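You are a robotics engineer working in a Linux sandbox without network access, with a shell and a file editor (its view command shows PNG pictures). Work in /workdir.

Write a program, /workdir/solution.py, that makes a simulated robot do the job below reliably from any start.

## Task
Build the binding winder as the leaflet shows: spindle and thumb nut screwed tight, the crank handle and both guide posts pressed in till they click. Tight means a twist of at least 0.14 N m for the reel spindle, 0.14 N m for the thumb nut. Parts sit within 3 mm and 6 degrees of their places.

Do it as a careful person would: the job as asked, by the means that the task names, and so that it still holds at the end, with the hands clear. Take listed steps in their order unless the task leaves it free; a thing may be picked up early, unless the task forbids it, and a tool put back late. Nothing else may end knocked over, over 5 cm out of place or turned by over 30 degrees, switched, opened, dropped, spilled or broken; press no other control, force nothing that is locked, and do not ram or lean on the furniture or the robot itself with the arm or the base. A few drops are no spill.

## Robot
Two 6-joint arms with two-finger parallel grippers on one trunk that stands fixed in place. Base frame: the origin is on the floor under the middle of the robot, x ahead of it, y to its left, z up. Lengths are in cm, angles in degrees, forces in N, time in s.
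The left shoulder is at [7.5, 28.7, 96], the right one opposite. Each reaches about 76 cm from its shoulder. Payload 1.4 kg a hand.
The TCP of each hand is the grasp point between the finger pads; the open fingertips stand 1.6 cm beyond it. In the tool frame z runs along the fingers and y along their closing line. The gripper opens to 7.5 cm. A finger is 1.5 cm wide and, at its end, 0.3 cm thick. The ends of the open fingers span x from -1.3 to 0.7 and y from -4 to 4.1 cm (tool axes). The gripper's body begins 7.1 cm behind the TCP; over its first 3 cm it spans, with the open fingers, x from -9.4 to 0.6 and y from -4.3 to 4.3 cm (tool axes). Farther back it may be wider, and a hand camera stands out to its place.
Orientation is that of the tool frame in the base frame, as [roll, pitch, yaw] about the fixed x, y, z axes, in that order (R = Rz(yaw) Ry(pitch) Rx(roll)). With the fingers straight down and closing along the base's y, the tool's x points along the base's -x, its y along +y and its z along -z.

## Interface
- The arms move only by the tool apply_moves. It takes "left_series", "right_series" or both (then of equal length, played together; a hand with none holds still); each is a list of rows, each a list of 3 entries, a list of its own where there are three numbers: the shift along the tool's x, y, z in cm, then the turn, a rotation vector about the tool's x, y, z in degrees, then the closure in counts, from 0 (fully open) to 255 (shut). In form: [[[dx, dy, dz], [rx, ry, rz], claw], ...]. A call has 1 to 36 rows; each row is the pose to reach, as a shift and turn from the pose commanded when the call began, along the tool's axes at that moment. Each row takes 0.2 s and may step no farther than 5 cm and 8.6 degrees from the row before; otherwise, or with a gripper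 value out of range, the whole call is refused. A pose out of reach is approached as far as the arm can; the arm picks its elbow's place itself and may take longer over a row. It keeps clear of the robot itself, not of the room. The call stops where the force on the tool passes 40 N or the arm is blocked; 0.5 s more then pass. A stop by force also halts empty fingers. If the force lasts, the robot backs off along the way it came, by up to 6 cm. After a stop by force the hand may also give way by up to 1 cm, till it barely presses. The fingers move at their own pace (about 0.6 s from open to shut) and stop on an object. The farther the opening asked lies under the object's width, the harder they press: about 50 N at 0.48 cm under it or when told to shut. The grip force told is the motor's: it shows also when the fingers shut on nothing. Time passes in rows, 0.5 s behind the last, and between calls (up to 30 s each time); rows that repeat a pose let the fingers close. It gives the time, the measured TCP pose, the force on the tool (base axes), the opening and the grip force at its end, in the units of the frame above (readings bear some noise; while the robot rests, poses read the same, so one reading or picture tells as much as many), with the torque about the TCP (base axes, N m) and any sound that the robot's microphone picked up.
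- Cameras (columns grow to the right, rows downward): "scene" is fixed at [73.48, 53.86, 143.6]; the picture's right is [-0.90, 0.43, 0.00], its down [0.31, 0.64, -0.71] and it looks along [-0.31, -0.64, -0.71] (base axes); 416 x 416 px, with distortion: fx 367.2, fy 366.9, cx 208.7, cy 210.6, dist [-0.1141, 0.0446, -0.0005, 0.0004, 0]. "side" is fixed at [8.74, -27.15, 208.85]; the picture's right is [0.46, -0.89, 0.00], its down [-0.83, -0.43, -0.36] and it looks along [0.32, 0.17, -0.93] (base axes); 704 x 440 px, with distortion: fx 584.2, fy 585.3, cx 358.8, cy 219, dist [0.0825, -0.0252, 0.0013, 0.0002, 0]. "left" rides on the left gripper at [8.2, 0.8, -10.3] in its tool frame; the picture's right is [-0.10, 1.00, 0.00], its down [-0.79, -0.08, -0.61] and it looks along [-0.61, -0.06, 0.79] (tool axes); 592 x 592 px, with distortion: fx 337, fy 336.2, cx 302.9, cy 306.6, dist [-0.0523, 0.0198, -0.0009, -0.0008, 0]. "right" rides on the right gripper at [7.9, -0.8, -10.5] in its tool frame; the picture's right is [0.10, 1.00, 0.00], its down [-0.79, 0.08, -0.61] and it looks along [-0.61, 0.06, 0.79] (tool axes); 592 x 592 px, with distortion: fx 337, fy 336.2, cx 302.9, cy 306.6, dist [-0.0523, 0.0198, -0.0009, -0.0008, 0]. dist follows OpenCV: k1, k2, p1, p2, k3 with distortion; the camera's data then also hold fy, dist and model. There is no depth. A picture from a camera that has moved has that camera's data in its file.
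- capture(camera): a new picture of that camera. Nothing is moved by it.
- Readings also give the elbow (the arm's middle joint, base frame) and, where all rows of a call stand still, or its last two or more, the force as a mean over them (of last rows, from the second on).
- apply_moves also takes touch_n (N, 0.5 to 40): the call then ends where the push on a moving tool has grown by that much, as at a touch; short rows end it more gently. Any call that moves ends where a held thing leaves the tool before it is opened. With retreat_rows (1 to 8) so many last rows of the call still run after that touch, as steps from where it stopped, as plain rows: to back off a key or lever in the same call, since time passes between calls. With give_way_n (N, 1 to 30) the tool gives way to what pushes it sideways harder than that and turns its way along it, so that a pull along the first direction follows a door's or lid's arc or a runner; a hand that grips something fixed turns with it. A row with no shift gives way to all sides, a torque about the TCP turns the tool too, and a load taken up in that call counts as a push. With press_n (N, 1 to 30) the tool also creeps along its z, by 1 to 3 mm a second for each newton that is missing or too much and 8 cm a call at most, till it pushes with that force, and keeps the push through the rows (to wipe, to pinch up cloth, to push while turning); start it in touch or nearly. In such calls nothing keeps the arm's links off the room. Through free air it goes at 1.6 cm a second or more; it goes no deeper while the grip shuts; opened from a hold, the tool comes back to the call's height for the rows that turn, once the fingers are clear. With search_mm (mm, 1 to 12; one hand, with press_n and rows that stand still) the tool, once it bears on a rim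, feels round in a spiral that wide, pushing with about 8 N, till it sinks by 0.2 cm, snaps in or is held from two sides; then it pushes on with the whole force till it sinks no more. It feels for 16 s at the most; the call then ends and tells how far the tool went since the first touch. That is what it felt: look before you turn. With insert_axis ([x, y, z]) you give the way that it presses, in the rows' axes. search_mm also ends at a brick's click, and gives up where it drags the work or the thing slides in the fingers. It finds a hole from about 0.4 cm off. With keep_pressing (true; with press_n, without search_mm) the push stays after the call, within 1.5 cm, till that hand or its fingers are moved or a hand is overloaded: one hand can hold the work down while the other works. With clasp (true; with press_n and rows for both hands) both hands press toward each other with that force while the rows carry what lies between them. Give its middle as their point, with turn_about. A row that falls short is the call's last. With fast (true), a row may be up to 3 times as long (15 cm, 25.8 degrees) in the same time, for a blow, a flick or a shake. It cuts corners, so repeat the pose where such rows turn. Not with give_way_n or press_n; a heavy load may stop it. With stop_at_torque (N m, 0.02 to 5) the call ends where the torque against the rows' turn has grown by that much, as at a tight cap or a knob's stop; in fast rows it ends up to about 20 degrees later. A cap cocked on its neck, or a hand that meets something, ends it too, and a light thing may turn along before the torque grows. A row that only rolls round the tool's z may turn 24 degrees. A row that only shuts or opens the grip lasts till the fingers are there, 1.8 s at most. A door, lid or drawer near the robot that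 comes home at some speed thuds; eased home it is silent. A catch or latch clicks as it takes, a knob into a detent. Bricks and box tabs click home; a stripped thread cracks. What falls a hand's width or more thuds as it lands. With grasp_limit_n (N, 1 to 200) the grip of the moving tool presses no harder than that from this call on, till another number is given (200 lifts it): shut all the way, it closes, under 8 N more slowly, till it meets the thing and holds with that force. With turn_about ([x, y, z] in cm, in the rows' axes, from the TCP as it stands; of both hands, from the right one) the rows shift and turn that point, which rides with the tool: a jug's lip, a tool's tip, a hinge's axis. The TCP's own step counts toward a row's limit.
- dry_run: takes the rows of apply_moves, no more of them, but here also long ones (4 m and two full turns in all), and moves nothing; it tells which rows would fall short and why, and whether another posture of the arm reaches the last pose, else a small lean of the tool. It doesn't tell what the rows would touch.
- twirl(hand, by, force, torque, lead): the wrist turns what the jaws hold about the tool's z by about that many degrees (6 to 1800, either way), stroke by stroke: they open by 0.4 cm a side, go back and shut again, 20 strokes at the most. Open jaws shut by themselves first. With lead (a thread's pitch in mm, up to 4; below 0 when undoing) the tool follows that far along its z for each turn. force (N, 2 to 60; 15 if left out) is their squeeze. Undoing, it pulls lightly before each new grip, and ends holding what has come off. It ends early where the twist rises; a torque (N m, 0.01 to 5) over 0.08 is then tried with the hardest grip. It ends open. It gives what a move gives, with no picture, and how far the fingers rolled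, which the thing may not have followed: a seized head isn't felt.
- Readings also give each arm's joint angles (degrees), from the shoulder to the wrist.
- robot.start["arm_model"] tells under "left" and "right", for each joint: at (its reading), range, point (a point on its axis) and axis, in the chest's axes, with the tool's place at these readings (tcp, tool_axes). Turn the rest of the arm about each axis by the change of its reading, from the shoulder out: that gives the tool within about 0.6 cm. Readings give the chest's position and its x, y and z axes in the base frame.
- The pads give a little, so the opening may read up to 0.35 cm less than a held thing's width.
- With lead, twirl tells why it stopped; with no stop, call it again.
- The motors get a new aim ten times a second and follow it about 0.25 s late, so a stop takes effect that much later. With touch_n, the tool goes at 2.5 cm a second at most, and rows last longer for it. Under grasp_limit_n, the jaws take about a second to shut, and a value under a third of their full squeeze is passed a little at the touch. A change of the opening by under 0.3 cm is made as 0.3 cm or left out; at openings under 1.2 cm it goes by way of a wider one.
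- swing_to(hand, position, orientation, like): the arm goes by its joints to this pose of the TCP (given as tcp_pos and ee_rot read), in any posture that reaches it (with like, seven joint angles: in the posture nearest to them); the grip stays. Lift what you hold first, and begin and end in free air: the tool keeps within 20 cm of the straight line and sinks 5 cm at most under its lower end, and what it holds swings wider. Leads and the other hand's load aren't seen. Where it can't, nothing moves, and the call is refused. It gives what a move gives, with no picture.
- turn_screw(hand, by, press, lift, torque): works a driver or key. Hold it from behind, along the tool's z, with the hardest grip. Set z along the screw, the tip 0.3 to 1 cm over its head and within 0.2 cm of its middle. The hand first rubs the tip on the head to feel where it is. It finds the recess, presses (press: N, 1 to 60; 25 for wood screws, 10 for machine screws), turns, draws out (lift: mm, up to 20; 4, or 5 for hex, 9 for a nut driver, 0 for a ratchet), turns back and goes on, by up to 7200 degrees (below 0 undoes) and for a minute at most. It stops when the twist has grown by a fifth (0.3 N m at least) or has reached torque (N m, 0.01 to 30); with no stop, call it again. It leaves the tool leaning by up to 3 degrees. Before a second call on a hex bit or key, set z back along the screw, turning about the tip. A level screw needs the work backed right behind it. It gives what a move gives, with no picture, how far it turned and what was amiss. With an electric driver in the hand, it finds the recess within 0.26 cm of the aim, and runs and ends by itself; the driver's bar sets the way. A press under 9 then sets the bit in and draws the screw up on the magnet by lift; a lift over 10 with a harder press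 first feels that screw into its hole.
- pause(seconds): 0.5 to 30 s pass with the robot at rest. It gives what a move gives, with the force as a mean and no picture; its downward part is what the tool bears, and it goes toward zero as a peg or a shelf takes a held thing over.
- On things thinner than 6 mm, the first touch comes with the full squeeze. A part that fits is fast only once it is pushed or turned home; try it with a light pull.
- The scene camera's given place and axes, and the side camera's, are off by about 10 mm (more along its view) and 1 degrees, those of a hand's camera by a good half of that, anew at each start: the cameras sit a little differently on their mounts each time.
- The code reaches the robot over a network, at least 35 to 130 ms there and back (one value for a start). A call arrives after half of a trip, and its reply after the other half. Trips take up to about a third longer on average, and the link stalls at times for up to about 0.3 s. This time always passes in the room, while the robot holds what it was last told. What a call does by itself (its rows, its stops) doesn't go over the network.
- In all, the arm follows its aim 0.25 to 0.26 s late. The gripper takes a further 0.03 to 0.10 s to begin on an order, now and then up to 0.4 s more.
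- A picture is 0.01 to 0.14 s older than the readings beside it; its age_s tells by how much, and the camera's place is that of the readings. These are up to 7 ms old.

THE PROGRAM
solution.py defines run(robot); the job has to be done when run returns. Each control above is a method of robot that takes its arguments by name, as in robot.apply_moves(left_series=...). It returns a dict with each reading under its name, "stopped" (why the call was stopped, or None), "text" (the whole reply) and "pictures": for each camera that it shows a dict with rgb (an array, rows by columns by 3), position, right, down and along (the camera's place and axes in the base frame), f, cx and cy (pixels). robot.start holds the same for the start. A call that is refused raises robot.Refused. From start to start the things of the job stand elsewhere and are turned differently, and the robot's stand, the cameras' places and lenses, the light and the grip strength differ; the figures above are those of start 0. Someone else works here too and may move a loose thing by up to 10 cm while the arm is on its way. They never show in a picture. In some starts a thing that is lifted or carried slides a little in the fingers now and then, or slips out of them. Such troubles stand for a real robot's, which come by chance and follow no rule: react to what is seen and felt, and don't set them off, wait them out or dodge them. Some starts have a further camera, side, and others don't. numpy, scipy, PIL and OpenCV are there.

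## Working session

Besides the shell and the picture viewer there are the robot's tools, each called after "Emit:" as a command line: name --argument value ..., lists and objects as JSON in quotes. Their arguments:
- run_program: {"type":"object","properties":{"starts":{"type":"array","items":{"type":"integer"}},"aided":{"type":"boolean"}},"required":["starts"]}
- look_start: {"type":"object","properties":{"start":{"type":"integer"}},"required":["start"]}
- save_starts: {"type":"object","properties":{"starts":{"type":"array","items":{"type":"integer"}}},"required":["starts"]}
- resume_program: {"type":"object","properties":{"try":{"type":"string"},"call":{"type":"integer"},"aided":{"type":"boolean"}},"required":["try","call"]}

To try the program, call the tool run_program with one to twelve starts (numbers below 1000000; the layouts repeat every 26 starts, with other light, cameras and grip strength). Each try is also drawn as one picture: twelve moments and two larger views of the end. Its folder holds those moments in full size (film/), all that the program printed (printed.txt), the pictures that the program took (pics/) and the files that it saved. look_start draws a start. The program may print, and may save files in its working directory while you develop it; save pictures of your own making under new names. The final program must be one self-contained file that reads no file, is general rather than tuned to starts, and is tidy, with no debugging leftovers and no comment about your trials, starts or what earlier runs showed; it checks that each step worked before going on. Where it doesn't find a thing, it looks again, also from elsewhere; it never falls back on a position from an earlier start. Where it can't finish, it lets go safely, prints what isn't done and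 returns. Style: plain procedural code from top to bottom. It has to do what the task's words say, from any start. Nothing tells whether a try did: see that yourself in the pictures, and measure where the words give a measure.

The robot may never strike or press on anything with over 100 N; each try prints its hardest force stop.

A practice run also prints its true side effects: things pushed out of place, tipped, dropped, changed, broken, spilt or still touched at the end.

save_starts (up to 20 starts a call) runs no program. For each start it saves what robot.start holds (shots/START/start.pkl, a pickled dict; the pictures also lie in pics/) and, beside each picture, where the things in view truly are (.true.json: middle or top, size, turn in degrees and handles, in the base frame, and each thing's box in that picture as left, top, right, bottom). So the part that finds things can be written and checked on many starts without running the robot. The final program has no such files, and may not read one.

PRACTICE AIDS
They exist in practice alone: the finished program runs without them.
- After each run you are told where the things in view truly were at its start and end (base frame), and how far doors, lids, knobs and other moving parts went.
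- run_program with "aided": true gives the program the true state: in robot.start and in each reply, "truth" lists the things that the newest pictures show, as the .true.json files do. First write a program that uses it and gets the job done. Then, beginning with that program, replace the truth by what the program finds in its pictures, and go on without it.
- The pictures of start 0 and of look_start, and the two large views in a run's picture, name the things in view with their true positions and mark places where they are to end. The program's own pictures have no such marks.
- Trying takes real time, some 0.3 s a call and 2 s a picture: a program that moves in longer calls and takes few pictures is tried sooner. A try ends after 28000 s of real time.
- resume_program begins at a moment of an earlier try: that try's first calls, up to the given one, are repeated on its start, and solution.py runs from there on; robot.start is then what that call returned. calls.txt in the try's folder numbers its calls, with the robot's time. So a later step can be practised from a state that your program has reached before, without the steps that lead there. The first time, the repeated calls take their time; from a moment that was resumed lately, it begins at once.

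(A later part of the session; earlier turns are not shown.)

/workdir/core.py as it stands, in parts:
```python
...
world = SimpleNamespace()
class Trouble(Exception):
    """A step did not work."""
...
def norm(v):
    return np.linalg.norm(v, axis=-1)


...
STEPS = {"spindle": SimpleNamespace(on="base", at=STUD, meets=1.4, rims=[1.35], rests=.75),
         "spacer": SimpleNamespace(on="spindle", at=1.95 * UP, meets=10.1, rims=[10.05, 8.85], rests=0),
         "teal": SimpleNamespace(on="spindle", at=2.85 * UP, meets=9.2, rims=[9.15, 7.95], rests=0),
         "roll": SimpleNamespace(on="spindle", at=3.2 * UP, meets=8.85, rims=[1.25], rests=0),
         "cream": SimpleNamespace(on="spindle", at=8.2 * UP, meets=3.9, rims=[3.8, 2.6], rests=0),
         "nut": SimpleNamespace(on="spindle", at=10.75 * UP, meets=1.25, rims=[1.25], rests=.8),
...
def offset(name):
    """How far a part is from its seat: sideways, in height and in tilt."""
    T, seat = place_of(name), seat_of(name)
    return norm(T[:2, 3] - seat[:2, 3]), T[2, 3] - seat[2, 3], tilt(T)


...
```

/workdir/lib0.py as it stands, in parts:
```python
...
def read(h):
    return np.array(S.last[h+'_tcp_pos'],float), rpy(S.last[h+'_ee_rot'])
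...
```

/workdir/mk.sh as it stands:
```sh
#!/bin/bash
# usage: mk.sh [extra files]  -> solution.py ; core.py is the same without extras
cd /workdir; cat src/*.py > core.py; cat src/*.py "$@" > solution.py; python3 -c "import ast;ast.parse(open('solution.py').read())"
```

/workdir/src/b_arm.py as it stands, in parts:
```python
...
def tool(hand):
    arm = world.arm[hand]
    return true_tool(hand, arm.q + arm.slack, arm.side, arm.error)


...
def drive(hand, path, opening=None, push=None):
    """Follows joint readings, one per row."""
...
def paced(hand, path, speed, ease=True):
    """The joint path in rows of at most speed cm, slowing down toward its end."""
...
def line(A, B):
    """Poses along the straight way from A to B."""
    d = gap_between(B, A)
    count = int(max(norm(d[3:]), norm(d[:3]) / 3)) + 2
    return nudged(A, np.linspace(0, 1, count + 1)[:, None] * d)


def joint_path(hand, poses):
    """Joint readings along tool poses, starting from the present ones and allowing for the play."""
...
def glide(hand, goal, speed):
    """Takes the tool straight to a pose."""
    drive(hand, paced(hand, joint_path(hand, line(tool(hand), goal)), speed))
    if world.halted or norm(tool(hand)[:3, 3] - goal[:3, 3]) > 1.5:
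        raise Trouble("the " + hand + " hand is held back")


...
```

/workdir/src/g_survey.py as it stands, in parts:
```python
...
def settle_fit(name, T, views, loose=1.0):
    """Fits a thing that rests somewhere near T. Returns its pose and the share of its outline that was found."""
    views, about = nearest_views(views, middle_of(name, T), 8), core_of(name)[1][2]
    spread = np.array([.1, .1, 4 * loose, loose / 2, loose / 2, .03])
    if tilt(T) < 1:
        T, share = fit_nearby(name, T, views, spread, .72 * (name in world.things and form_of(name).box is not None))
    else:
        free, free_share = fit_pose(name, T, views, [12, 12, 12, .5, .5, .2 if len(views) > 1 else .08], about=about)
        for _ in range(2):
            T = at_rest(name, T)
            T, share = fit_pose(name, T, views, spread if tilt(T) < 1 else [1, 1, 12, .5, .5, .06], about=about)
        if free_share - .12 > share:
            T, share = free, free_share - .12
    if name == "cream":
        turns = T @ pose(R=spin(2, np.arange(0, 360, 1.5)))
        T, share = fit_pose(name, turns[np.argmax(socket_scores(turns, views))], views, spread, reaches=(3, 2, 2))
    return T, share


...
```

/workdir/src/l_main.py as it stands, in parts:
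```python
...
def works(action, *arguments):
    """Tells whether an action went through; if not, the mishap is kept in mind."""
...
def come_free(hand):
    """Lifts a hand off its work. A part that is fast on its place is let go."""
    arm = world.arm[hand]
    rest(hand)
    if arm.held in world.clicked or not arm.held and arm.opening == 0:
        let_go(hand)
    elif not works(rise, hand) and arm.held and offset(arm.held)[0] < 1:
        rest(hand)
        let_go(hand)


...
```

```bash
cd /workdir && cat ed.py && python3 - <<'E'
import re
p='src/b_arm.py'; s=open(p).read()
old='''    drive(hand, paced(hand, joint_path(hand, line(tool(hand), goal)), speed))
    if world.halted or norm(tool(hand)[:3, 3] - goal[:3, 3]) > 1.5:
        raise Trouble("the " + hand + " hand is held back")
'''
new='''    for _ in range(2):
        drive(hand, paced(hand, joint_path(hand, line(tool(hand), goal)), speed))
        if world.halted:
            break
        if norm(tool(hand)[:3, 3] - goal[:3, 3]) < 1.5:
            return
    raise Trouble("the " + hand + " hand is held back")
'''
assert s.count(old)==1; open(p,'w').write(s.replace(old,new))
p='src/l_main.py'; s=open(p).read()
old='''    elif not works(rise, hand) and arm.held and offset(arm.held)[0] < 1:
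'''
new='''    elif not works(rise, hand) and arm.held and offset(arm.held)[0] < 1 and offset(arm.held)[1] < STEPS[arm.held].meets:
'''
assert s.count(old)==1; open(p,'w').write(s.replace(old,new))
E
./mk.sh x_dbg.py; cat src/g_survey.py
```

```text
def sub(f,a,b,n=1):
    f='/workdir/src/'+f if '/' not in f and not f.startswith('x_') else f
    s=open(f).read(); assert a in s,(f,a); open(f,'w').write(s.replace(a,b,n))
def between(f,a,b,new):
    f='/workdir/src/'+f if '/' not in f and not f.startswith('x_') else f
    s=open(f).read(); i=s.index(a); j=s.index(b,i) if b else len(s); open(f,'w').write(s[:i]+new+s[j:])


# ---------------------------------------------------------------- finding the things

def find_mat():
    """Finds the middle of the blue mat in new pictures of all the cameras."""
    x, y = np.meshgrid(np.arange(15, 100, .5), np.arange(-70, 70, .5), indexing="ij")
    votes = np.zeros(x.shape, np.float32)
    for camera in world.robot.start["pictures"]:
        view = make_view(world.robot.capture(camera=camera)["pictures"][camera])
        pixels = project(view, np.stack([x, y, 0 * x + MAT_Z], -1))
        colours = pick_pixels(view.smooth, pixels)
        pale = (colours.min(-1) > .75 * colours.max(-1)) & (colours.min(-1) > 90)
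        votes += in_picture(view, pixels) * (is_blue(colours) - .5 * pale - .05)
    score = cv2.boxFilter(votes, -1, tuple(int(n) for n in 4 * MAT_HALF[::-1] + 1), normalize=False, borderType=cv2.BORDER_CONSTANT)
    if score.max() < 800:
        raise Trouble("the mat is not in view")
    best = np.unravel_index(score.argmax(), score.shape)
    world.mat = np.array([x[best], y[best]])


def survey(hand):
    """Looks over this hand's side of the mat from many postures."""
    views = []
    for ahead, aside, turn, pitch, distance in ((-9, 27, -25, 5, 30), (7, 29, 25, 25, 30), (9, 14, -35, 30, 28), (-11, 12, 40, -10, 27),
                                                (-2, 22, 0, 45, 34), (10, 2, 30, 35, 30), (-10, -2, -40, 10, 27), (3, -8, 0, 25, 32),
                                                (-13, 20, -70, 15, 27), (0, 8, 65, 15, 27)):
        point = np.array([world.mat[0] + ahead, world.mat[1] + SIDE[hand] * aside, MAT_Z])
        found = viewpoints(hand, point, distance, heading(point - shoulder(hand)) + SIDE[hand] * turn, pitch)
        if found:
            travel(hand, found[0][1], 7.5)
            views.append(look(hand))
    return views


# For each thing: its colour, and which of its bodies have it.
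LOOKS = {"base": ("wood", slice(2, 3)), "block": ("wood", slice(1)), "teal": ("teal", slice(2)), "cream": ("cream", slice(3)),
         "roll": ("pink", slice(1)), "spacer": ("red", slice(1)), "nut": ("brass", slice(2)), "spindle": ("black", slice(2)),
         "crank": ("black", slice(2, 4)), "post": ("steel", slice(3))}


def enough(name):
    """The share of its outline that must be found. Bare steel and black on black give few edges."""
    return {"spindle": .36, "crank": .55}.get(name, .5)


def core_of(name):
    """The vertices of the coloured part of a thing, and their middle."""
    points = np.unique(np.vstack([body.points for body in form_of(name).bodies[LOOKS[name.rstrip("12")][1]]]), axis=0)
    return points, (points.min(0) + points.max(0)) / 2


def colour_of(view, kind):
    """Where the picture shows that colour, once the mat has been given its usual blue."""
    sample = view.smooth[::4, ::4].reshape(-1, 3)
    blue = is_blue(sample)
    r, g, b = np.moveaxis(view.smooth * ([60, 85, 130] / np.median(sample[blue], axis=0) if blue.sum() > 50 else 1) + 1, -1, 0)
    green, blue = g / r, b / r
    pixels = np.moveaxis(np.indices(r.shape)[::-1, ::8, ::8], 0, -1)
    on_mat = (np.abs(drop(view.T, rays(view, pixels)) - world.mat) < MAT_HALF - .5).all(1)
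    on_mat = cv2.resize(on_mat.reshape(pixels.shape[:2]).astype(np.float32), r.shape[::-1])
    grey = (np.abs(green - 1.06) < .15) & (np.abs(blue - 1.15) < .3)
    return {"wood": (green > .7) & (green < .93) & (blue > .5) & (blue < green - .08), "teal": (green > 1.5) & (b < 1.25 * g),
            "cream": grey & (r > 175 - 65 * on_mat), "pink": (green > .42) & (green < .88) & (blue > green - .02), "red": (green < .48) & (blue < .55),
            "brass": (green > .62) & (green < 1.2) & (blue < np.where(r > 200, .66, .58) * green), "black": (blue < 1.55) & (blue > .75) & (green > .85) & (g < 72),
            "steel": grey & (r > 55) & (r < 140)}[kind]


def screen(view, name):
    """For each pixel: up to what height other things may hide this one there. It is huge on the hands and on things of like colour."""
    fronts = [(999, T, body) for hand, (S, gap) in view.hands.items() for T, body in hand_bodies(S, gap, hand != view.hand)]
    for other in set(world.things) - {name}:
        T, alike = place_of(other), LOOKS[other.rstrip("12")][0] == LOOKS[name.rstrip("12")][0]
        fronts += [(999 if alike else carry(T, body.points)[:, 2].max(), T, body) for body in form_of(other).bodies]
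    heights = np.zeros(view.rgb.shape[:2], np.float32)
    for height, T, body in sorted(fronts, key=lambda front: front[0]):
        points = carry(T, body.points)
        pixels = project(view, points[(points - view.T[:3, 3]) @ view.T[:3, 2] > 1])
        if len(pixels) > 2:
            cv2.fillConvexPoly(heights, cv2.convexHull(np.rint(pixels).astype(np.int32)), float(height))
    return cv2.dilate(heights, np.ones((5, 5), np.uint8))


def colour_masks(name, views):
    return [(view, np.dstack([colour_of(view, LOOKS[name.rstrip("12")][0]).astype(np.float32), screen(view, name)])) for view in views]


def votes_for(points, masks):
    """The share of the views in which each point shows the thing's colour, of those in which it would."""
    hits, seen = 0, .4
    for view, mask in masks:
        pixels = project(view, points)
        colour, hidden = np.moveaxis(pick_pixels(mask, pixels), -1, 0)
        weight = in_picture(view, pixels) * (hidden < 150) / (1 + (norm(points - view.T[:3, 3]) / 45) ** 4)
        hits, seen = hits + weight * colour, seen + weight * np.where(hidden < points[..., 2], 1, np.maximum(colour, .15))
    return hits / seen


def best_patches(name, masks, ground):
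    """Where on the table a patch of the thing's colour and size stands out best; for a box, also how it is turned."""
    box, size = form_of(name).box, np.ptp(core_of(name)[0], axis=0)
    grid = np.stack(np.meshgrid(np.arange(-19.8, 23, .33), np.arange(-47, 47, .33), indexing="ij"), -1) + world.mat
    reach = int(1.5 * size[0]) + 8
    cells = np.moveaxis(np.indices((2 * reach + 1,) * 2) - reach, 0, -1) * .33
    scores, yaws = [], []
    for lift in [box[2] - .2] if box else np.arange(.5, size.max() / 2 + 1.5, .8)[:5]:
        votes = votes_for(np.dstack([grid, ground[map_cells(grid)] + lift]), masks).astype(np.float32)
        for yaw in np.arange(-90, 90, 5.0) if box else [0]:
            outside = (np.abs(cells @ spin(2, yaw)[:2, :2]) - size[:2] / 2).max(-1) if box else norm(cells) - .4 * size[0]
            inner, rim = outside < 0, (outside > (.3 if box else .8)) & (outside < 2)
            scores.append(cv2.filter2D(votes, -1, (inner / inner.sum() - .8 * rim / rim.sum()).astype(np.float32)))
            yaws.append(yaw)
    score, patches = np.max(scores, axis=0) * np.where((np.abs(grid - world.mat) > MAT_HALF).any(-1), .6, 1), []
    while len(patches) < 4 and score.max() > .12:
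        k = np.unravel_index(score.argmax(), score.shape)
        patches.append(pose([*grid[k], MAT_Z], spin(2, yaws[np.argmax([s[k] for s in scores])])))
        score[norm(grid - grid[k]) < max(2.5, size.max() / 2)] = 0
    return patches


def border_distances(mask):
    """For each pixel of a colour mask: how far the border of its patches is, holes aside."""
    patches = binary_fill_holes(cv2.morphologyEx(mask[..., 0].astype(np.uint8), cv2.MORPH_OPEN, np.ones((3, 3), np.uint8))).astype(np.uint8)
    return np.dstack([sum(cv2.distanceTransform(side, cv2.DIST_L2, 3) for side in (patches, 1 - patches)), mask[..., 1]])


def silhouette_scores(points, borders, slack):
    """For sets of vertices: how near their outermost ones lie to the border of the colour (0 to 1)."""
    ways, score = circle(1, 0, count=14)[:, :2], 0
    for view, border in borders:
        pixels = project(view, points)
        tips = np.take_along_axis(pixels, (pixels @ ways.T).argmax(1)[..., None], 1)
        distance, hidden = np.moveaxis(pick_pixels(border, tips), -1, 0)
        miss = distance * norm(points.mean((0, 1)) - view.T[:3, 3]) / view.K[0, 0] / slack
        score = score + np.where(in_picture(view, tips) & (hidden < points[..., 2].mean(1, keepdims=True) + 3), 1 / (1 + miss ** 2), .4).mean(1)
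    return score / len(borders)


def shaft_scores(poses, borders):
    """How clearly a bar shows along the spindle's shaft at each of these poses (0 to 1)."""
    points, score = carry(poses, np.outer(np.arange(2.5, 10.6, .8), UP)), 0
    for view, border in borders:
        side = unit(np.cross(poses[:, None, :3, 2], points - view.T[:3, 3]))
        pixels = project(view, points + np.array([-1, -.3, .3, 1])[:, None, None, None] * side)
        a, b, c, d = pick_pixels(view.smooth, pixels)
        bar = np.minimum(norm(a - b), norm(d - c)) / (norm(a + d) / 2 + 60) * ~(is_blue(b) & is_blue(c))
        score = score + (bar.clip(0, .25) * 4 * in_picture(view, pixels).all(0) * (pick_pixels(border, pixels[1])[..., 1] < points[..., 2])).mean(1)
    return score / len(borders)


def resting_poses(name, spot, borders, ground, slants):
    """Poses near a spot in which the thing rests on something and fits the patches of its colour, the best first.

    Each slant is improved on its own; after every round the worse half drops out."""
    (core, middle), random = core_of(name), np.random.default_rng(0)
    poses, size = pose(spot, slants), norm(core - middle).max()
    for spread in (1, 1, .7, .5, .35, .25, .15):
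        steps = random.normal(0, [9, 9, 9, size / 4, size / 4, 0], (max(12, 600 // len(poses)), 6)) * spread
        steps[0], steps[:, :3] = 0, steps[:, :3] * (len(slants) > 2)
        trials = nudged(poses[:, None].repeat(len(steps), 1).reshape(-1, 4, 4), np.tile(steps, (len(poses), 1)))
        trials[:, 2, 3] += lifts(name, trials @ pose(-middle), ground)
        score = silhouette_scores(carry(trials, core - middle), borders, spread * (.3 + size / 8))
        score -= .08 * carry(trials, [form_of(name).weight - middle])[:, 0, 2]
        if name == "spindle":
            score += .6 * shaft_scores(trials @ pose(-middle), borders)
        score = score.reshape(len(poses), -1)
        order = np.argsort(-score.max(1))[:max(16, len(poses) // 2)]
        poses = trials.reshape(*score.shape, 4, 4)[order, score.argmax(1)[order]]
    distinct = [T for k, T in enumerate(poses) if not k or (poses[:k, :3, 2] @ T[:3, 2]).max() < .98]
    return [T @ pose(-middle) for T in distinct[:3]]


def flipped(name, T):
    middle = core_of(name)[1]
    return T @ pose(middle, spin(0, 180)) @ pose(-middle)


def guesses(name, patch, masks, ground, upright):
    """Rough poses of a thing whose colour shows at a patch on the table: upright ones, or those at any slant."""
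    if form_of(name).box:
        poses = [patch, patch @ pose(R=spin(2, 180))][:2 * upright]
        return sorted(poses, key=lambda T: -T[:3, 0] @ world.things[name][:3, 0])[:1] if name in world.things else poses
    near = nearest_views([view for view, _ in masks], patch[:3, 3], 6)
    borders = [(view, border_distances(mask)) for view, mask in masks if any(view is v for v in near)]
    slants = [spin(2, yaw) @ spin(1, slope) for slope in np.arange(14, 180, 14)
              for yaw in np.arange(0, 360, 14 / np.sin(np.radians(slope)))]
    if not borders:
        return []
    if upright:
        return resting_poses(name, patch[:3, 3], borders, ground, np.eye(3)[None])
    poses = resting_poses(name, patch[:3, 3], borders, ground, np.array(slants))
    poses = [sorted([T, flipped(name, T)], key=tilt) if name != "spindle" else [T] for T in poses]
    return [T for both in poses for T in both[:1 if name in ("spacer", "roll") else 2]]


def nearest_views(views, point, count):
    shown = [v for v in views if in_picture(v, project(v, point), 15) and not blocked(point[None], v.T[:3, 3], hand_bodies(*v.hands[v.hand], False), .3)[0]]
    return sorted(shown, key=lambda v: norm(v.T[:3, 3] - point))[:count]


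def middle_of(name, T):
    return carry(T, form_of(name).top / 2 * UP)


def resting_ground(name):
    return cv2.erode(table_heights(name), np.ones((3, 3), np.uint8))


def lifts(name, poses, ground):
    """By how much a thing at these poses must rise or sink to touch the ground."""
    points = carry(poses, form_of(name).rough)
    return (ground[map_cells(points)] - points[..., 2]).max(-1)


def at_rest(name, T):
    """The pose near T in which a thing's weight lies lowest, over the same spot."""
    middle, ground = carry(T, form_of(name).weight), resting_ground(name)
    for step in (3, .6):
        turns = step * (np.indices((15, 15, 1)).reshape(3, -1).T - [7, 7, 0])
        poses = pose(middle, rot(turns)) @ pose(-middle) @ T
        rise = lifts(name, poses, ground)
        T = poses[np.argmin(rise + .002 * norm(turns))]
    return shifted(T, lifts(name, T, ground) * UP)


def settle_fit(name, T, views, loose=1.0):
    """Fits a thing that rests somewhere near T. Returns its pose and the share of its outline that was found."""
    views, about = nearest_views(views, middle_of(name, T), 8), core_of(name)[1][2]
    spread = np.array([.1, .1, 4 * loose, loose / 2, loose / 2, .03])
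    if tilt(T) < 1:
        T, share = fit_nearby(name, T, views, spread, .72 * (name in world.things and form_of(name).box is not None))
    else:
        free, free_share = fit_pose(name, T, views, [12, 12, 12, .5, .5, .2 if len(views) > 1 else .08], about=about)
        for _ in range(2):
            T = at_rest(name, T)
            T, share = fit_pose(name, T, views, spread if tilt(T) < 1 else [1, 1, 12, .5, .5, .06], about=about)
        if free_share - .12 > share:
            T, share = free, free_share - .12
    if name == "cream":
        turns = T @ pose(R=spin(2, np.arange(0, 360, 1.5)))
        T, share = fit_pose(name, turns[np.argmax(socket_scores(turns, views))], views, spread, reaches=(3, 2, 2))
    return T, share


def socket_scores(turns, views):
    """How well the edges of the cream flange's socket show at each of these poses."""
    score = np.zeros(len(turns))
    rims = [(circle(r, z, *SOCKET[:2], 24), r) for r, z, _, _ in SHAPES["socket"].rims]
    local = np.vstack([ring for ring, _ in rims])
    ways = np.vstack([np.cross(UP, ring - SOCKET) / r for ring, r in rims])
    for view in views:
        pixels = project(view, carry(turns, local))
        normals = unit(project(view, carry(turns, local + .05 * ways)) - pixels)[..., ::-1] * [1, -1]
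        shown = in_picture(view, pixels) & (pick_pixels(screen(view, "cream"), pixels) < turns[0, 2, 3] + 1.5)
        sharp = np.minimum(contrast(view, pixels, normals), .12)
        score += (shown * (sharp - sharp[shown].mean())).sum(1) / norm(view.T[:3, 3] - turns[0, :3, 3]) if shown.any() else 0
    return score


def search(name, views):
    """The pose at which the views show a thing best, and its share; no pose if they don't show it."""
    if name.startswith("post") and "block" in world.things:
        taken = [world.things[other][:3, 3] for other in ("post1", "post2") if other != name and other in world.things]
        starts = [T for T in world.things["block"] @ pose(BLOCK_SEATS) if all(norm(T[:3, 3] - p) > 1 for p in taken)]
        T, share = max((settle_fit(name, T, views, .2) for T in starts), key=lambda fit: fit[1])
        if share > .5:
            return T, share
    best, most = None, enough(name) - .05
    masks, ground = colour_masks(name, views), resting_ground(name)
    for patch in best_patches(name, masks, ground):
        for upright in (True, False):
            for T in guesses(name, patch, masks, ground, upright) if most < .72 else ():
                T, share = settle_fit(name, T, views)
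                share *= min(1, exposure(name, T, nearest_views(views, middle_of(name, T), 4)) / .7)
                if name == "spindle":
                    share *= min(1, .4 + votes_for(carry(T, circle(1.2, .9)), masks).mean())
                note("guess", name, T[:3, 3], tilt(T), share)
                if share > most:
                    best, most = T, share + .02
        if most > max(enough(name) + .1, .52):
            break
    note("find_in", name, most - .02, view=views)
    return best, most - .02


def find_in(name, views):
    """Finds a thing in the views. Tells whether it did."""
    T = search(name, views)[0]
    if T is not None:
        moved_to(name, T)
    return T is not None


def look_all_over():
    views = []
    for hand in HANDS:
        if world.arm[hand].held is None:
            views += survey(hand)
            park(hand)
    return views


def free_hands(point):
    """The empty hands, the one nearer to the point first."""
    return sorted((hand for hand in HANDS if world.arm[hand].held is None), key=lambda hand: norm(shoulder(hand) - point))


def look_closely(name):
    """A near view of a thing; two from different sides if it does not stand upright."""
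    T = world.things[name]
    points = carry(T, np.outer([.1, .5, .9], form_of(name).top * UP))
    for hand in free_hands(points[1]):
        views = []
        for turn in (0,) if tilt(T) < 1 else (-35, 35):
            views += look_at(hand, points, [name], heading(points[1] - shoulder(hand)) + turn, 15, 26 if name == "base" else 19)
        if views:
            return views
    return []


def look_around(point):
    views = []
    for hand in free_hands(point):
        for turn in (-35, 35):
            views += look_at(hand, [*point[:2], MAT_Z + 1], [], heading(point - shoulder(hand)) + turn, 10, 30)
        park(hand)
    return views


def refind(name, views):
    """Finds a thing anew in near views of the place where it was. Returns how far from there it is, and its share."""
    T = world.things[name]
    starts = [T, flipped(name, T)] if name == "crank" and tilt(T) > 30 else [T]
    found, share = max((settle_fit(name, start, views) for start in starts), key=lambda fit: fit[1])
    note("confirm", name, share, gap_between(found, T), view=views)
    if share < .62:
        other, other_share = search(name, views)
        if other is not None and other_share > share + .02:
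            found, share = other, other_share
    if share > enough(name) - .05:
        moved_to(name, found)
    return norm(middle_of(name, found) - middle_of(name, T)), share


def find(name):
    """Makes sure where a thing is. If it isn't where it was, the search goes round that place and then all over the mat."""
    misses = 0
    for _ in range(7):
        views = look_closely(name) if name in world.things else []
        moved, share = refind(name, views) if views else (0, 0)
        if moved < 3 and share > enough(name) - .05 * (misses > 0):
            return
        if moved < 3 or share < enough(name) - .05:
            misses += 1
            if misses > 3:
                break
            world.unseen = 6
            views += look_around(world.things[name][:3, 3]) if misses == 1 and name in world.things else look_all_over()
            world.unseen = 0
            find_in(name, views)
    raise Trouble("the " + name + " is not to be found")
```

```bash
cd /workdir && rm -rf old/src_v8 && cp -r src old/src_v8 && python3 mkfinal.py && cp final.py solution.py && python3 -c "import ast;ast.parse(open('solution.py').read())" && grep -n -i -E "note\(|checkpoint|pickle|open\(|traceback|truth|start [0-9]" solution.py; wc -l solution.py
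```

```text
unused top set()
attrs never read set()
[] 2275 164
2275 solution.py
```

Emit:
run_program --starts '[104,105,106,107,108,109,110,111,112,113,114,115]'

```text
start 104: the program ran to its end; ended at 1648 s after 598 calls; force stops 0; side effects: none; picture: runs/045_start104/film.png
truly, at the start (base frame, cm): spacer ring middle [41.7, 9.8, 74.7], turned 157.0 degrees; teal reel flange middle [59.2, 19.8, 75.1], turned 157.0 degrees; pink binding roll middle [38.8, -3.5, 77.2], turned -11.0 degrees; cream reel flange middle [56.2, -33.5, 75.5], turned -90.0 degrees; reel spindle middle [68.9, -13.8, 75.5], turned 94.0 degrees; thumb nut middle [48.7, -21.5, 75.0], turned -66.0 degrees; crank handle middle [58.6, -24.5, 75.1], turned -58.0 degrees; guide post middle [43.2, -22.3, 80.3], turned -90.0 degrees; guide post middle [43.2, -26.5, 80.3], turned -90.0 degrees; blue class mat middle [53.2, -3.0, 74.1], turned -90.0 degrees; winder base middle [56.7, -3.0, 76.3], turned -90.0 degrees; post block middle [43.2, -26.5, 75.2], turned -90.0 degrees
truly, at the end (base frame, cm): spacer ring middle [56.5, -7.5, 79.5], turned 144.0 degrees; teal reel flange middle [56.6, -7.5, 80.7], turned 124.0 degrees; pink binding roll middle [56.6, -7.4, 83.2], turned -24.0 degrees; cream reel flange middle [56.6, -7.5, 86.5], turned -91.0 degrees; reel spindle middle [56.6, -7.5, 83.1], turned 111.0 degrees; thumb nut middle [56.6, -7.5, 88.6], turned 135.0 degrees; crank handle middle [56.5, -12.0, 88.5], turned 157.0 degrees; guide post middle [54.2, 7.0, 81.4], turned -60.0 degrees; guide post middle [59.2, 2.9, 81.4], turned -70.0 degrees; post block middle [43.4, -26.4, 75.2], turned -90.0 degrees
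The winder is built.

start 105: the program ran to its end; ended at 1672 s after 610 calls; force stops 0; side effects: none; picture: runs/045_start105/film.png
truly, at the start (base frame, cm): spacer ring middle [34.4, 23.0, 74.7], turned 103.0 degrees; teal reel flange middle [58.9, 27.2, 75.1], turned -105.0 degrees; pink binding roll middle [34.3, 13.1, 77.2], turned -12.0 degrees; cream reel flange middle [47.9, -29.4, 75.5], turned -174.0 degrees; reel spindle middle [65.9, 1.6, 75.3], turned 22.0 degrees; thumb nut middle [55.9, -14.6, 75.0], turned -11.0 degrees; crank handle middle [30.9, -32.0, 75.1], turned -88.0 degrees; guide post middle [38.2, -17.3, 80.3], turned -90.0 degrees; guide post middle [38.2, -21.5, 80.3], turned -90.0 degrees; blue class mat middle [48.2, 2.0, 74.1], turned -90.0 degrees; winder base middle [51.7, 2.0, 76.3], turned -90.0 degrees; post block middle [38.2, -21.5, 75.2], turned -90.0 degrees
truly, at the end (base frame, cm): spacer ring middle [51.5, -2.5, 79.5], turned 133.0 degrees; teal reel flange middle [51.6, -2.4, 80.7], turned -136.0 degrees; pink binding roll middle [51.6, -2.5, 83.2], turned -43.0 degrees; cream reel flange middle [51.5, -2.5, 86.5], turned -90.0 degrees; reel spindle middle [51.6, -2.5, 83.1], turned 117.0 degrees; thumb nut middle [51.6, -2.5, 88.6], turned 9.0 degrees; crank handle middle [51.5, -7.0, 88.5], turned -153.0 degrees; guide post middle [49.3, 12.0, 81.4], turned -61.0 degrees; guide post middle [54.2, 8.0, 81.4], turned -41.0 degrees; post block middle [38.3, -21.4, 75.2], turned -91.0 degrees
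The winder is built.

start 106: the program ran to its end; ended at 1705 s after 610 calls; force stops 0; side effects: none; picture: runs/045_start106/film.png
truly, at the start (base frame, cm): spacer ring middle [43.2, 27.2, 74.7], turned -109.0 degrees; teal reel flange middle [60.7, 32.2, 75.1], turned 62.0 degrees; pink binding roll middle [44.5, 4.2, 77.2], turned 160.0 degrees; cream reel flange middle [63.8, -23.9, 75.5], turned -110.0 degrees; reel spindle middle [42.0, -18.5, 75.5], turned -65.0 degrees; thumb nut middle [72.0, -10.6, 75.0], turned -109.0 degrees; crank handle middle [47.8, -25.8, 75.1], turned 162.0 degrees; guide post middle [48.2, -12.3, 80.3], turned -90.0 degrees; guide post middle [48.2, -16.5, 80.3], turned -90.0 degrees; blue class mat middle [58.2, 7.0, 74.1], turned -90.0 degrees; winder base middle [61.7, 7.0, 76.3], turned -90.0 degrees; post block middle [48.2, -16.5, 75.2], turned -90.0 degrees
truly, at the end (base frame, cm): spacer ring middle [61.6, 2.4, 79.5], turned -133.0 degrees; teal reel flange middle [61.6, 2.5, 80.7], turned 22.0 degrees; pink binding roll middle [61.6, 2.5, 83.2], turned 171.0 degrees; cream reel flange middle [61.6, 2.4, 86.5], turned -91.0 degrees; reel spindle middle [61.6, 2.5, 83.1], turned -151.0 degrees; thumb nut middle [61.6, 2.5, 88.6], turned -105.0 degrees; crank handle middle [61.6, -2.1, 88.5], turned -174.0 degrees; guide post middle [64.2, 12.9, 81.4], turned -71.0 degrees; guide post middle [59.2, 17.0, 81.4], turned -49.0 degrees
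The winder is built.

start 107: the program ran to its end; ended at 1749 s after 631 calls; force stops 0; side effects: none; picture: runs/045_start107/film.png
truly, at the start (base frame, cm): spacer ring middle [35.5, 32.1, 74.7], turned 69.0 degrees; teal reel flange middle [56.4, 33.4, 75.1], turned -95.0 degrees; pink binding roll middle [44.4, 6.1, 77.2], turned 74.0 degrees; cream reel flange middle [56.2, -23.5, 75.5], turned -90.0 degrees; reel spindle middle [68.0, -5.4, 75.5], turned -21.0 degrees; thumb nut middle [37.8, -27.3, 75.0], turned -121.0 degrees; crank handle middle [33.3, -11.8, 74.8], turned -140.0 degrees; guide post middle [43.2, -12.3, 80.3], turned -90.0 degrees; guide post middle [43.2, -16.5, 80.3], turned -90.0 degrees; blue class mat middle [53.2, 7.0, 74.1], turned -90.0 degrees; winder base middle [56.7, 7.0, 76.3], turned -90.0 degrees; post block middle [43.2, -16.5, 75.2], turned -90.0 degrees
truly, at the end (base frame, cm): spacer ring middle [55.0, 2.3, 79.5], turned -31.0 degrees; teal reel flange middle [55.0, 2.4, 80.7], turned -134.0 degrees; pink binding roll middle [54.9, 2.4, 83.2], turned 78.0 degrees; cream reel flange middle [54.9, 2.4, 86.5], turned -96.0 degrees; reel spindle middle [55.0, 2.3, 83.1], turned 162.0 degrees; thumb nut middle [55.0, 2.3, 88.6], turned -63.0 degrees; crank handle middle [54.5, -2.1, 88.5], turned -134.0 degrees; guide post middle [54.0, 17.0, 81.4], turned -55.0 degrees; guide post middle [58.6, 12.5, 81.4], turned -36.0 degrees
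The winder is built.

start 108: the program ran to its end; ended at 1633 s after 590 calls; force stops 0; side effects: none; picture: runs/045_start108/film.png
truly, at the start (base frame, cm): spacer ring middle [26.0, -0.4, 74.7], turned -116.0 degrees; teal reel flange middle [56.9, 28.6, 75.1], turned 18.0 degrees; pink binding roll middle [34.6, 25.5, 77.2], turned 101.0 degrees; cream reel flange middle [44.5, -34.2, 75.5], turned 178.0 degrees; reel spindle middle [39.8, -22.8, 75.5], turned -42.0 degrees; thumb nut middle [31.9, 3.3, 75.0], turned -172.0 degrees; crank handle middle [34.8, -3.6, 75.1], turned -147.0 degrees; guide post middle [33.2, -22.3, 80.3], turned -90.0 degrees; guide post middle [33.2, -26.5, 80.3], turned -90.0 degrees; blue class mat middle [43.2, -3.0, 74.1], turned -90.0 degrees; post block middle [33.2, -26.5, 75.2], turned -90.0 degrees; winder base middle [46.7, -3.0, 76.3], turned -90.0 degrees
truly, at the end (base frame, cm): spacer ring middle [46.7, -7.6, 79.5], turned -74.0 degrees; teal reel flange middle [46.7, -7.6, 80.7], turned -30.0 degrees; pink binding roll middle [46.6, -7.6, 83.2], turned 56.0 degrees; cream reel flange middle [46.6, -7.6, 86.5], turned -91.0 degrees; reel spindle middle [46.7, -7.6, 83.1], turned -124.0 degrees; thumb nut middle [46.7, -7.6, 88.6], turned 158.0 degrees; crank handle middle [46.5, -12.1, 88.5], turned -167.0 degrees; guide post middle [49.2, 2.8, 81.4], turned -60.0 degrees; guide post middle [44.3, 6.9, 81.4], turned -51.0 degrees; post block middle [33.4, -26.5, 75.2], turned -91.0 degrees
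The winder is built.

start 109: the program ran to its end; ended at 1635 s after 595 calls; force stops 0; side effects: none; picture: runs/045_start109/film.png
truly, at the start (base frame, cm): spacer ring middle [29.3, 3.8, 74.7], turned 177.0 degrees; teal reel flange middle [52.9, 28.3, 75.1], turned -131.0 degrees; pink binding roll middle [32.2, 24.0, 77.2], turned -44.0 degrees; cream reel flange middle [44.0, -33.6, 75.5], turned 162.0 degrees; reel spindle middle [56.9, -26.0, 75.5], turned -58.0 degrees; thumb nut middle [25.0, -19.1, 75.0], turned -108.0 degrees; crank handle middle [58.2, -19.5, 75.1], turned -49.0 degrees; guide post middle [33.2, -22.3, 80.3], turned -90.0 degrees; guide post middle [33.2, -26.5, 80.3], turned -90.0 degrees; post block middle [33.2, -26.5, 75.2], turned -90.0 degrees; blue class mat middle [43.2, -3.0, 74.1], turned -90.0 degrees; winder base middle [46.7, -3.0, 76.3], turned -90.0 degrees
truly, at the end (base frame, cm): spacer ring middle [46.5, -7.5, 79.5], turned 145.0 degrees; teal reel flange middle [46.5, -7.5, 80.7], turned -174.0 degrees; pink binding roll middle [46.5, -7.5, 83.2], turned -27.0 degrees; cream reel flange middle [46.5, -7.5, 86.5], turned -92.0 degrees; reel spindle middle [46.5, -7.5, 83.1], turned -135.0 degrees; thumb nut middle [46.5, -7.5, 88.6], turned -51.0 degrees; crank handle middle [46.4, -12.0, 88.5], turned -155.0 degrees; guide post middle [49.1, 2.9, 81.4], turned -61.0 degrees; guide post middle [44.2, 7.0, 81.4], turned -51.0 degrees; post block middle [33.4, -26.5, 75.2], turned -90.0 degrees
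The winder is built.

start 110: the program ran to its end; ended at 1701 s after 614 calls; force stops 0; side effects: none; picture: runs/045_start110/film.png
truly, at the start (base frame, cm): spacer ring middle [31.8, 0.8, 74.7], turned 173.0 degrees; teal reel flange middle [55.7, 29.3, 75.1], turned 81.0 degrees; pink binding roll middle [33.0, 15.2, 77.2], turned 54.0 degrees; cream reel flange middle [49.9, -26.6, 75.5], turned 94.0 degrees; reel spindle middle [61.8, -18.1, 75.5], turned 43.0 degrees; thumb nut middle [63.1, 2.0, 75.0], turned -118.0 degrees; crank handle middle [34.5, -21.5, 75.7], turned -153.0 degrees; guide post middle [38.2, -12.3, 80.3], turned -90.0 degrees; guide post middle [38.2, -16.5, 80.3], turned -90.0 degrees; post block middle [38.2, -16.5, 75.2], turned -90.0 degrees; blue class mat middle [48.2, 7.0, 74.1], turned -90.0 degrees; winder base middle [51.7, 7.0, 76.3], turned -90.0 degrees
truly, at the end (base frame, cm): spacer ring middle [51.5, 2.6, 79.5], turned 158.0 degrees; teal reel flange middle [51.6, 2.6, 80.7], turned 35.0 degrees; pink binding roll middle [51.5, 2.6, 83.2], turned 27.0 degrees; cream reel flange middle [51.5, 2.5, 86.5], turned -92.0 degrees; reel spindle middle [51.5, 2.5, 83.1], turned -65.0 degrees; thumb nut middle [51.5, 2.5, 88.6], turned -127.0 degrees; crank handle middle [51.3, -2.0, 88.5], turned -72.0 degrees; guide post middle [49.2, 17.0, 81.4], turned -60.0 degrees; guide post middle [54.1, 13.0, 81.4], turned -40.0 degrees; post block middle [38.2, -16.5, 75.2], turned -89.0 degrees
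The winder is built.

start 111: the program ran to its end; ended at 1589 s after 567 calls; force stops 0; side effects: none; picture: runs/045_start111/film.png
truly, at the start (base frame, cm): spacer ring middle [42.3, 19.4, 74.7], turned -127.0 degrees; teal reel flange middle [59.5, 30.3, 75.1], turned -151.0 degrees; pink binding roll middle [43.4, 35.8, 77.2], turned 53.0 degrees; cream reel flange middle [54.7, -22.5, 75.5], turned -109.0 degrees; reel spindle middle [43.9, 0.6, 75.5], turned 169.0 degrees; thumb nut middle [60.2, -11.0, 75.0], turned 24.0 degrees; crank handle middle [36.3, -27.1, 75.1], turned 165.0 degrees; guide post middle [43.2, -12.3, 80.3], turned -90.0 degrees; guide post middle [43.2, -16.5, 80.3], turned -90.0 degrees; blue class mat middle [53.2, 7.0, 74.1], turned -90.0 degrees; winder base middle [56.7, 7.0, 76.3], turned -90.0 degrees; post block middle [43.2, -16.5, 75.2], turned -90.0 degrees
truly, at the end (base frame, cm): teal reel flange middle [56.3, 2.5, 80.7], turned 166.0 degrees; pink binding roll middle [56.3, 2.5, 83.2], turned 13.0 degrees; cream reel flange middle [56.4, 2.5, 86.5], turned -92.0 degrees; reel spindle middle [56.3, 2.4, 83.1], turned 167.0 degrees; thumb nut middle [56.3, 2.4, 88.6], turned 16.0 degrees; crank handle middle [56.2, -2.0, 88.5], turned -169.0 degrees; guide post middle [59.0, 12.9, 81.4], turned -61.0 degrees; guide post middle [54.1, 17.0, 81.4], turned -50.0 degrees; post block middle [43.2, -16.5, 75.2], turned -90.0 degrees
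The winder is built.

start 112: the program ran to its end; ended at 2222 s after 822 calls; force stops 0; side effects: none; picture: runs/045_start112/film.png
truly, at the start (base frame, cm): spacer ring middle [42.3, -2.1, 74.7], turned -3.0 degrees; teal reel flange middle [63.9, 23.5, 75.1], turned 19.0 degrees; pink binding roll middle [42.8, 12.1, 77.2], turned 139.0 degrees; cream reel flange middle [60.1, -31.9, 75.5], turned 95.0 degrees; reel spindle middle [51.4, -17.3, 75.5], turned 17.0 degrees; thumb nut middle [66.7, -7.5, 75.0], turned 93.0 degrees; crank handle middle [48.7, -26.0, 75.1], turned 153.0 degrees; guide post middle [43.2, -17.3, 80.3], turned -90.0 degrees; guide post middle [43.2, -21.5, 80.3], turned -90.0 degrees; post block middle [43.2, -21.5, 75.2], turned -90.0 degrees; blue class mat middle [53.2, 2.0, 74.1], turned -90.0 degrees; winder base middle [56.7, 2.0, 76.3], turned -90.0 degrees
truly, at the end (base frame, cm): spacer ring middle [56.6, -2.6, 79.5], turned -14.0 degrees; teal reel flange middle [56.6, -2.6, 80.7], turned -11.0 degrees; pink binding roll middle [56.6, -2.5, 83.2], turned 120.0 degrees; cream reel flange middle [56.6, -2.6, 86.5], turned -92.0 degrees; reel spindle middle [56.6, -2.6, 83.1], turned -129.0 degrees; thumb nut middle [56.6, -2.6, 88.6], turned 130.0 degrees; crank handle middle [56.5, -7.1, 88.5], turned -23.0 degrees; guide post middle [54.2, 11.9, 81.4], turned -72.0 degrees; guide post middle [59.2, 7.9, 81.4], turned -90.0 degrees; post block middle [42.7, -20.8, 75.2], turned -93.0 degrees
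The winder is built.

start 113: the program ran to its end; ended at 222 s after 90 calls; force stops 0; side effects: none; picture: runs/045_start113/film.png
truly, at the start (base frame, cm): spacer ring middle [49.2, 17.5, 74.7], turned -104.0 degrees; teal reel flange middle [72.8, 35.2, 75.1], turned -74.0 degrees; pink binding roll middle [49.2, 33.0, 77.2], turned 117.0 degrees; cream reel flange middle [67.1, -22.1, 75.5], turned -156.0 degrees; reel spindle middle [49.2, 10.4, 75.5], turned 166.0 degrees; thumb nut middle [47.1, -12.7, 75.0], turned -160.0 degrees; crank handle middle [47.0, -20.7, 75.2], turned 21.0 degrees; guide post middle [53.2, -12.3, 80.3], turned -90.0 degrees; guide post middle [53.2, -16.5, 80.3], turned -90.0 degrees; blue class mat middle [63.2, 7.0, 74.1], turned -90.0 degrees; post block middle [53.2, -16.5, 75.2], turned -90.0 degrees; winder base middle [66.7, 7.0, 76.3], turned -90.0 degrees
truly, at the end (base frame, cm): spacer ring middle [49.2, 17.5, 74.7], turned -104.0 degrees; teal reel flange middle [72.8, 35.2, 75.1], turned -74.0 degrees; pink binding roll middle [49.2, 33.0, 77.2], turned 117.0 degrees; cream reel flange middle [67.1, -22.1, 75.5], turned -156.0 degrees; reel spindle middle [49.2, 10.4, 75.5], turned 166.0 degrees; thumb nut middle [47.1, -12.7, 75.0], turned -160.0 degrees; crank handle middle [47.0, -20.7, 75.2], turned 21.0 degrees; guide post middle [53.2, -12.3, 80.3], turned -90.0 degrees; guide post middle [53.2, -16.5, 80.3], turned -90.0 degrees
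Not done: spindle, spacer, teal, roll, cream, nut, crank, post1, post2 (the base or the post block is not in view)

start 114: the program ran to its end; ended at 1762 s after 649 calls; force stops 0; side effects: none; picture: runs/045_start114/film.png
truly, at the start (base frame, cm): spacer ring middle [45.4, -12.3, 74.7], turned -165.0 degrees; teal reel flange middle [45.0, -0.7, 75.1], turned 34.0 degrees; pink binding roll middle [50.8, 25.4, 77.2], turned -17.0 degrees; cream reel flange middle [61.2, -33.5, 75.5], turned -90.0 degrees; reel spindle middle [72.8, -27.7, 75.4], turned -53.0 degrees; thumb nut middle [50.8, -39.9, 75.0], turned 147.0 degrees; crank handle middle [43.3, -17.5, 75.1], turned 180.0 degrees; guide post middle [48.2, -22.3, 80.3], turned -90.0 degrees; guide post middle [48.2, -26.5, 80.3], turned -90.0 degrees; blue class mat middle [58.2, -3.0, 74.1], turned -90.0 degrees; post block middle [48.2, -26.5, 75.2], turned -90.0 degrees; winder base middle [61.7, -3.0, 76.3], turned -90.0 degrees
truly, at the end (base frame, cm): spacer ring middle [61.3, -8.0, 79.5], turned 177.0 degrees; teal reel flange middle [61.3, -8.0, 80.7], turned 19.0 degrees; pink binding roll middle [61.4, -8.0, 83.2], turned -46.0 degrees; cream reel flange middle [61.4, -8.0, 86.5], turned -92.0 degrees; reel spindle middle [61.3, -8.0, 83.1], turned -126.0 degrees; thumb nut middle [61.3, -8.0, 88.6], turned -171.0 degrees; crank handle middle [61.2, -12.5, 88.5], turned -126.0 degrees; guide post middle [64.1, 2.4, 81.4], turned -60.0 degrees; guide post middle [59.2, 6.5, 81.4], turned -62.0 degrees; post block middle [48.1, -26.5, 75.2], turned -90.0 degrees
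The winder is built.

start 115: the program ran to its end; ended at 1531 s after 571 calls; force stops 0; side effects: none; picture: runs/045_start115/film.png
truly, at the start (base frame, cm): spacer ring middle [33.3, -4.8, 74.7], turned 90.0 degrees; teal reel flange middle [53.5, 13.0, 75.1], turned -170.0 degrees; pink binding roll middle [42.3, 21.5, 77.2], turned -93.0 degrees; cream reel flange middle [51.2, -38.5, 75.5], turned -90.0 degrees; reel spindle middle [37.0, 0.2, 75.5], turned -165.0 degrees; thumb nut middle [40.6, -17.6, 75.0], turned 80.0 degrees; crank handle middle [44.1, -25.6, 75.1], turned -161.0 degrees; guide post middle [38.2, -27.3, 80.3], turned -90.0 degrees; guide post middle [38.2, -31.5, 80.3], turned -90.0 degrees; post block middle [38.2, -31.5, 75.2], turned -90.0 degrees; blue class mat middle [48.2, -8.0, 74.1], turned -90.0 degrees; winder base middle [51.7, -8.0, 76.3], turned -90.0 degrees
truly, at the end (base frame, cm): spacer ring middle [51.5, -12.4, 79.5], turned 106.0 degrees; teal reel flange middle [51.6, -12.5, 80.7], turned -153.0 degrees; pink binding roll middle [51.5, -12.4, 83.2], turned -127.0 degrees; cream reel flange middle [51.5, -12.5, 86.5], turned -90.0 degrees; reel spindle middle [51.5, -12.5, 83.1], turned -177.0 degrees; thumb nut middle [51.5, -12.5, 88.6], turned 83.0 degrees; crank handle middle [51.4, -17.0, 88.5], turned -167.0 degrees; guide post middle [54.2, -2.0, 81.4], turned -61.0 degrees; guide post middle [49.2, 2.0, 81.4], turned -51.0 degrees; post block middle [38.4, -31.5, 75.2], turned -90.0 degrees
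The winder is built.
```

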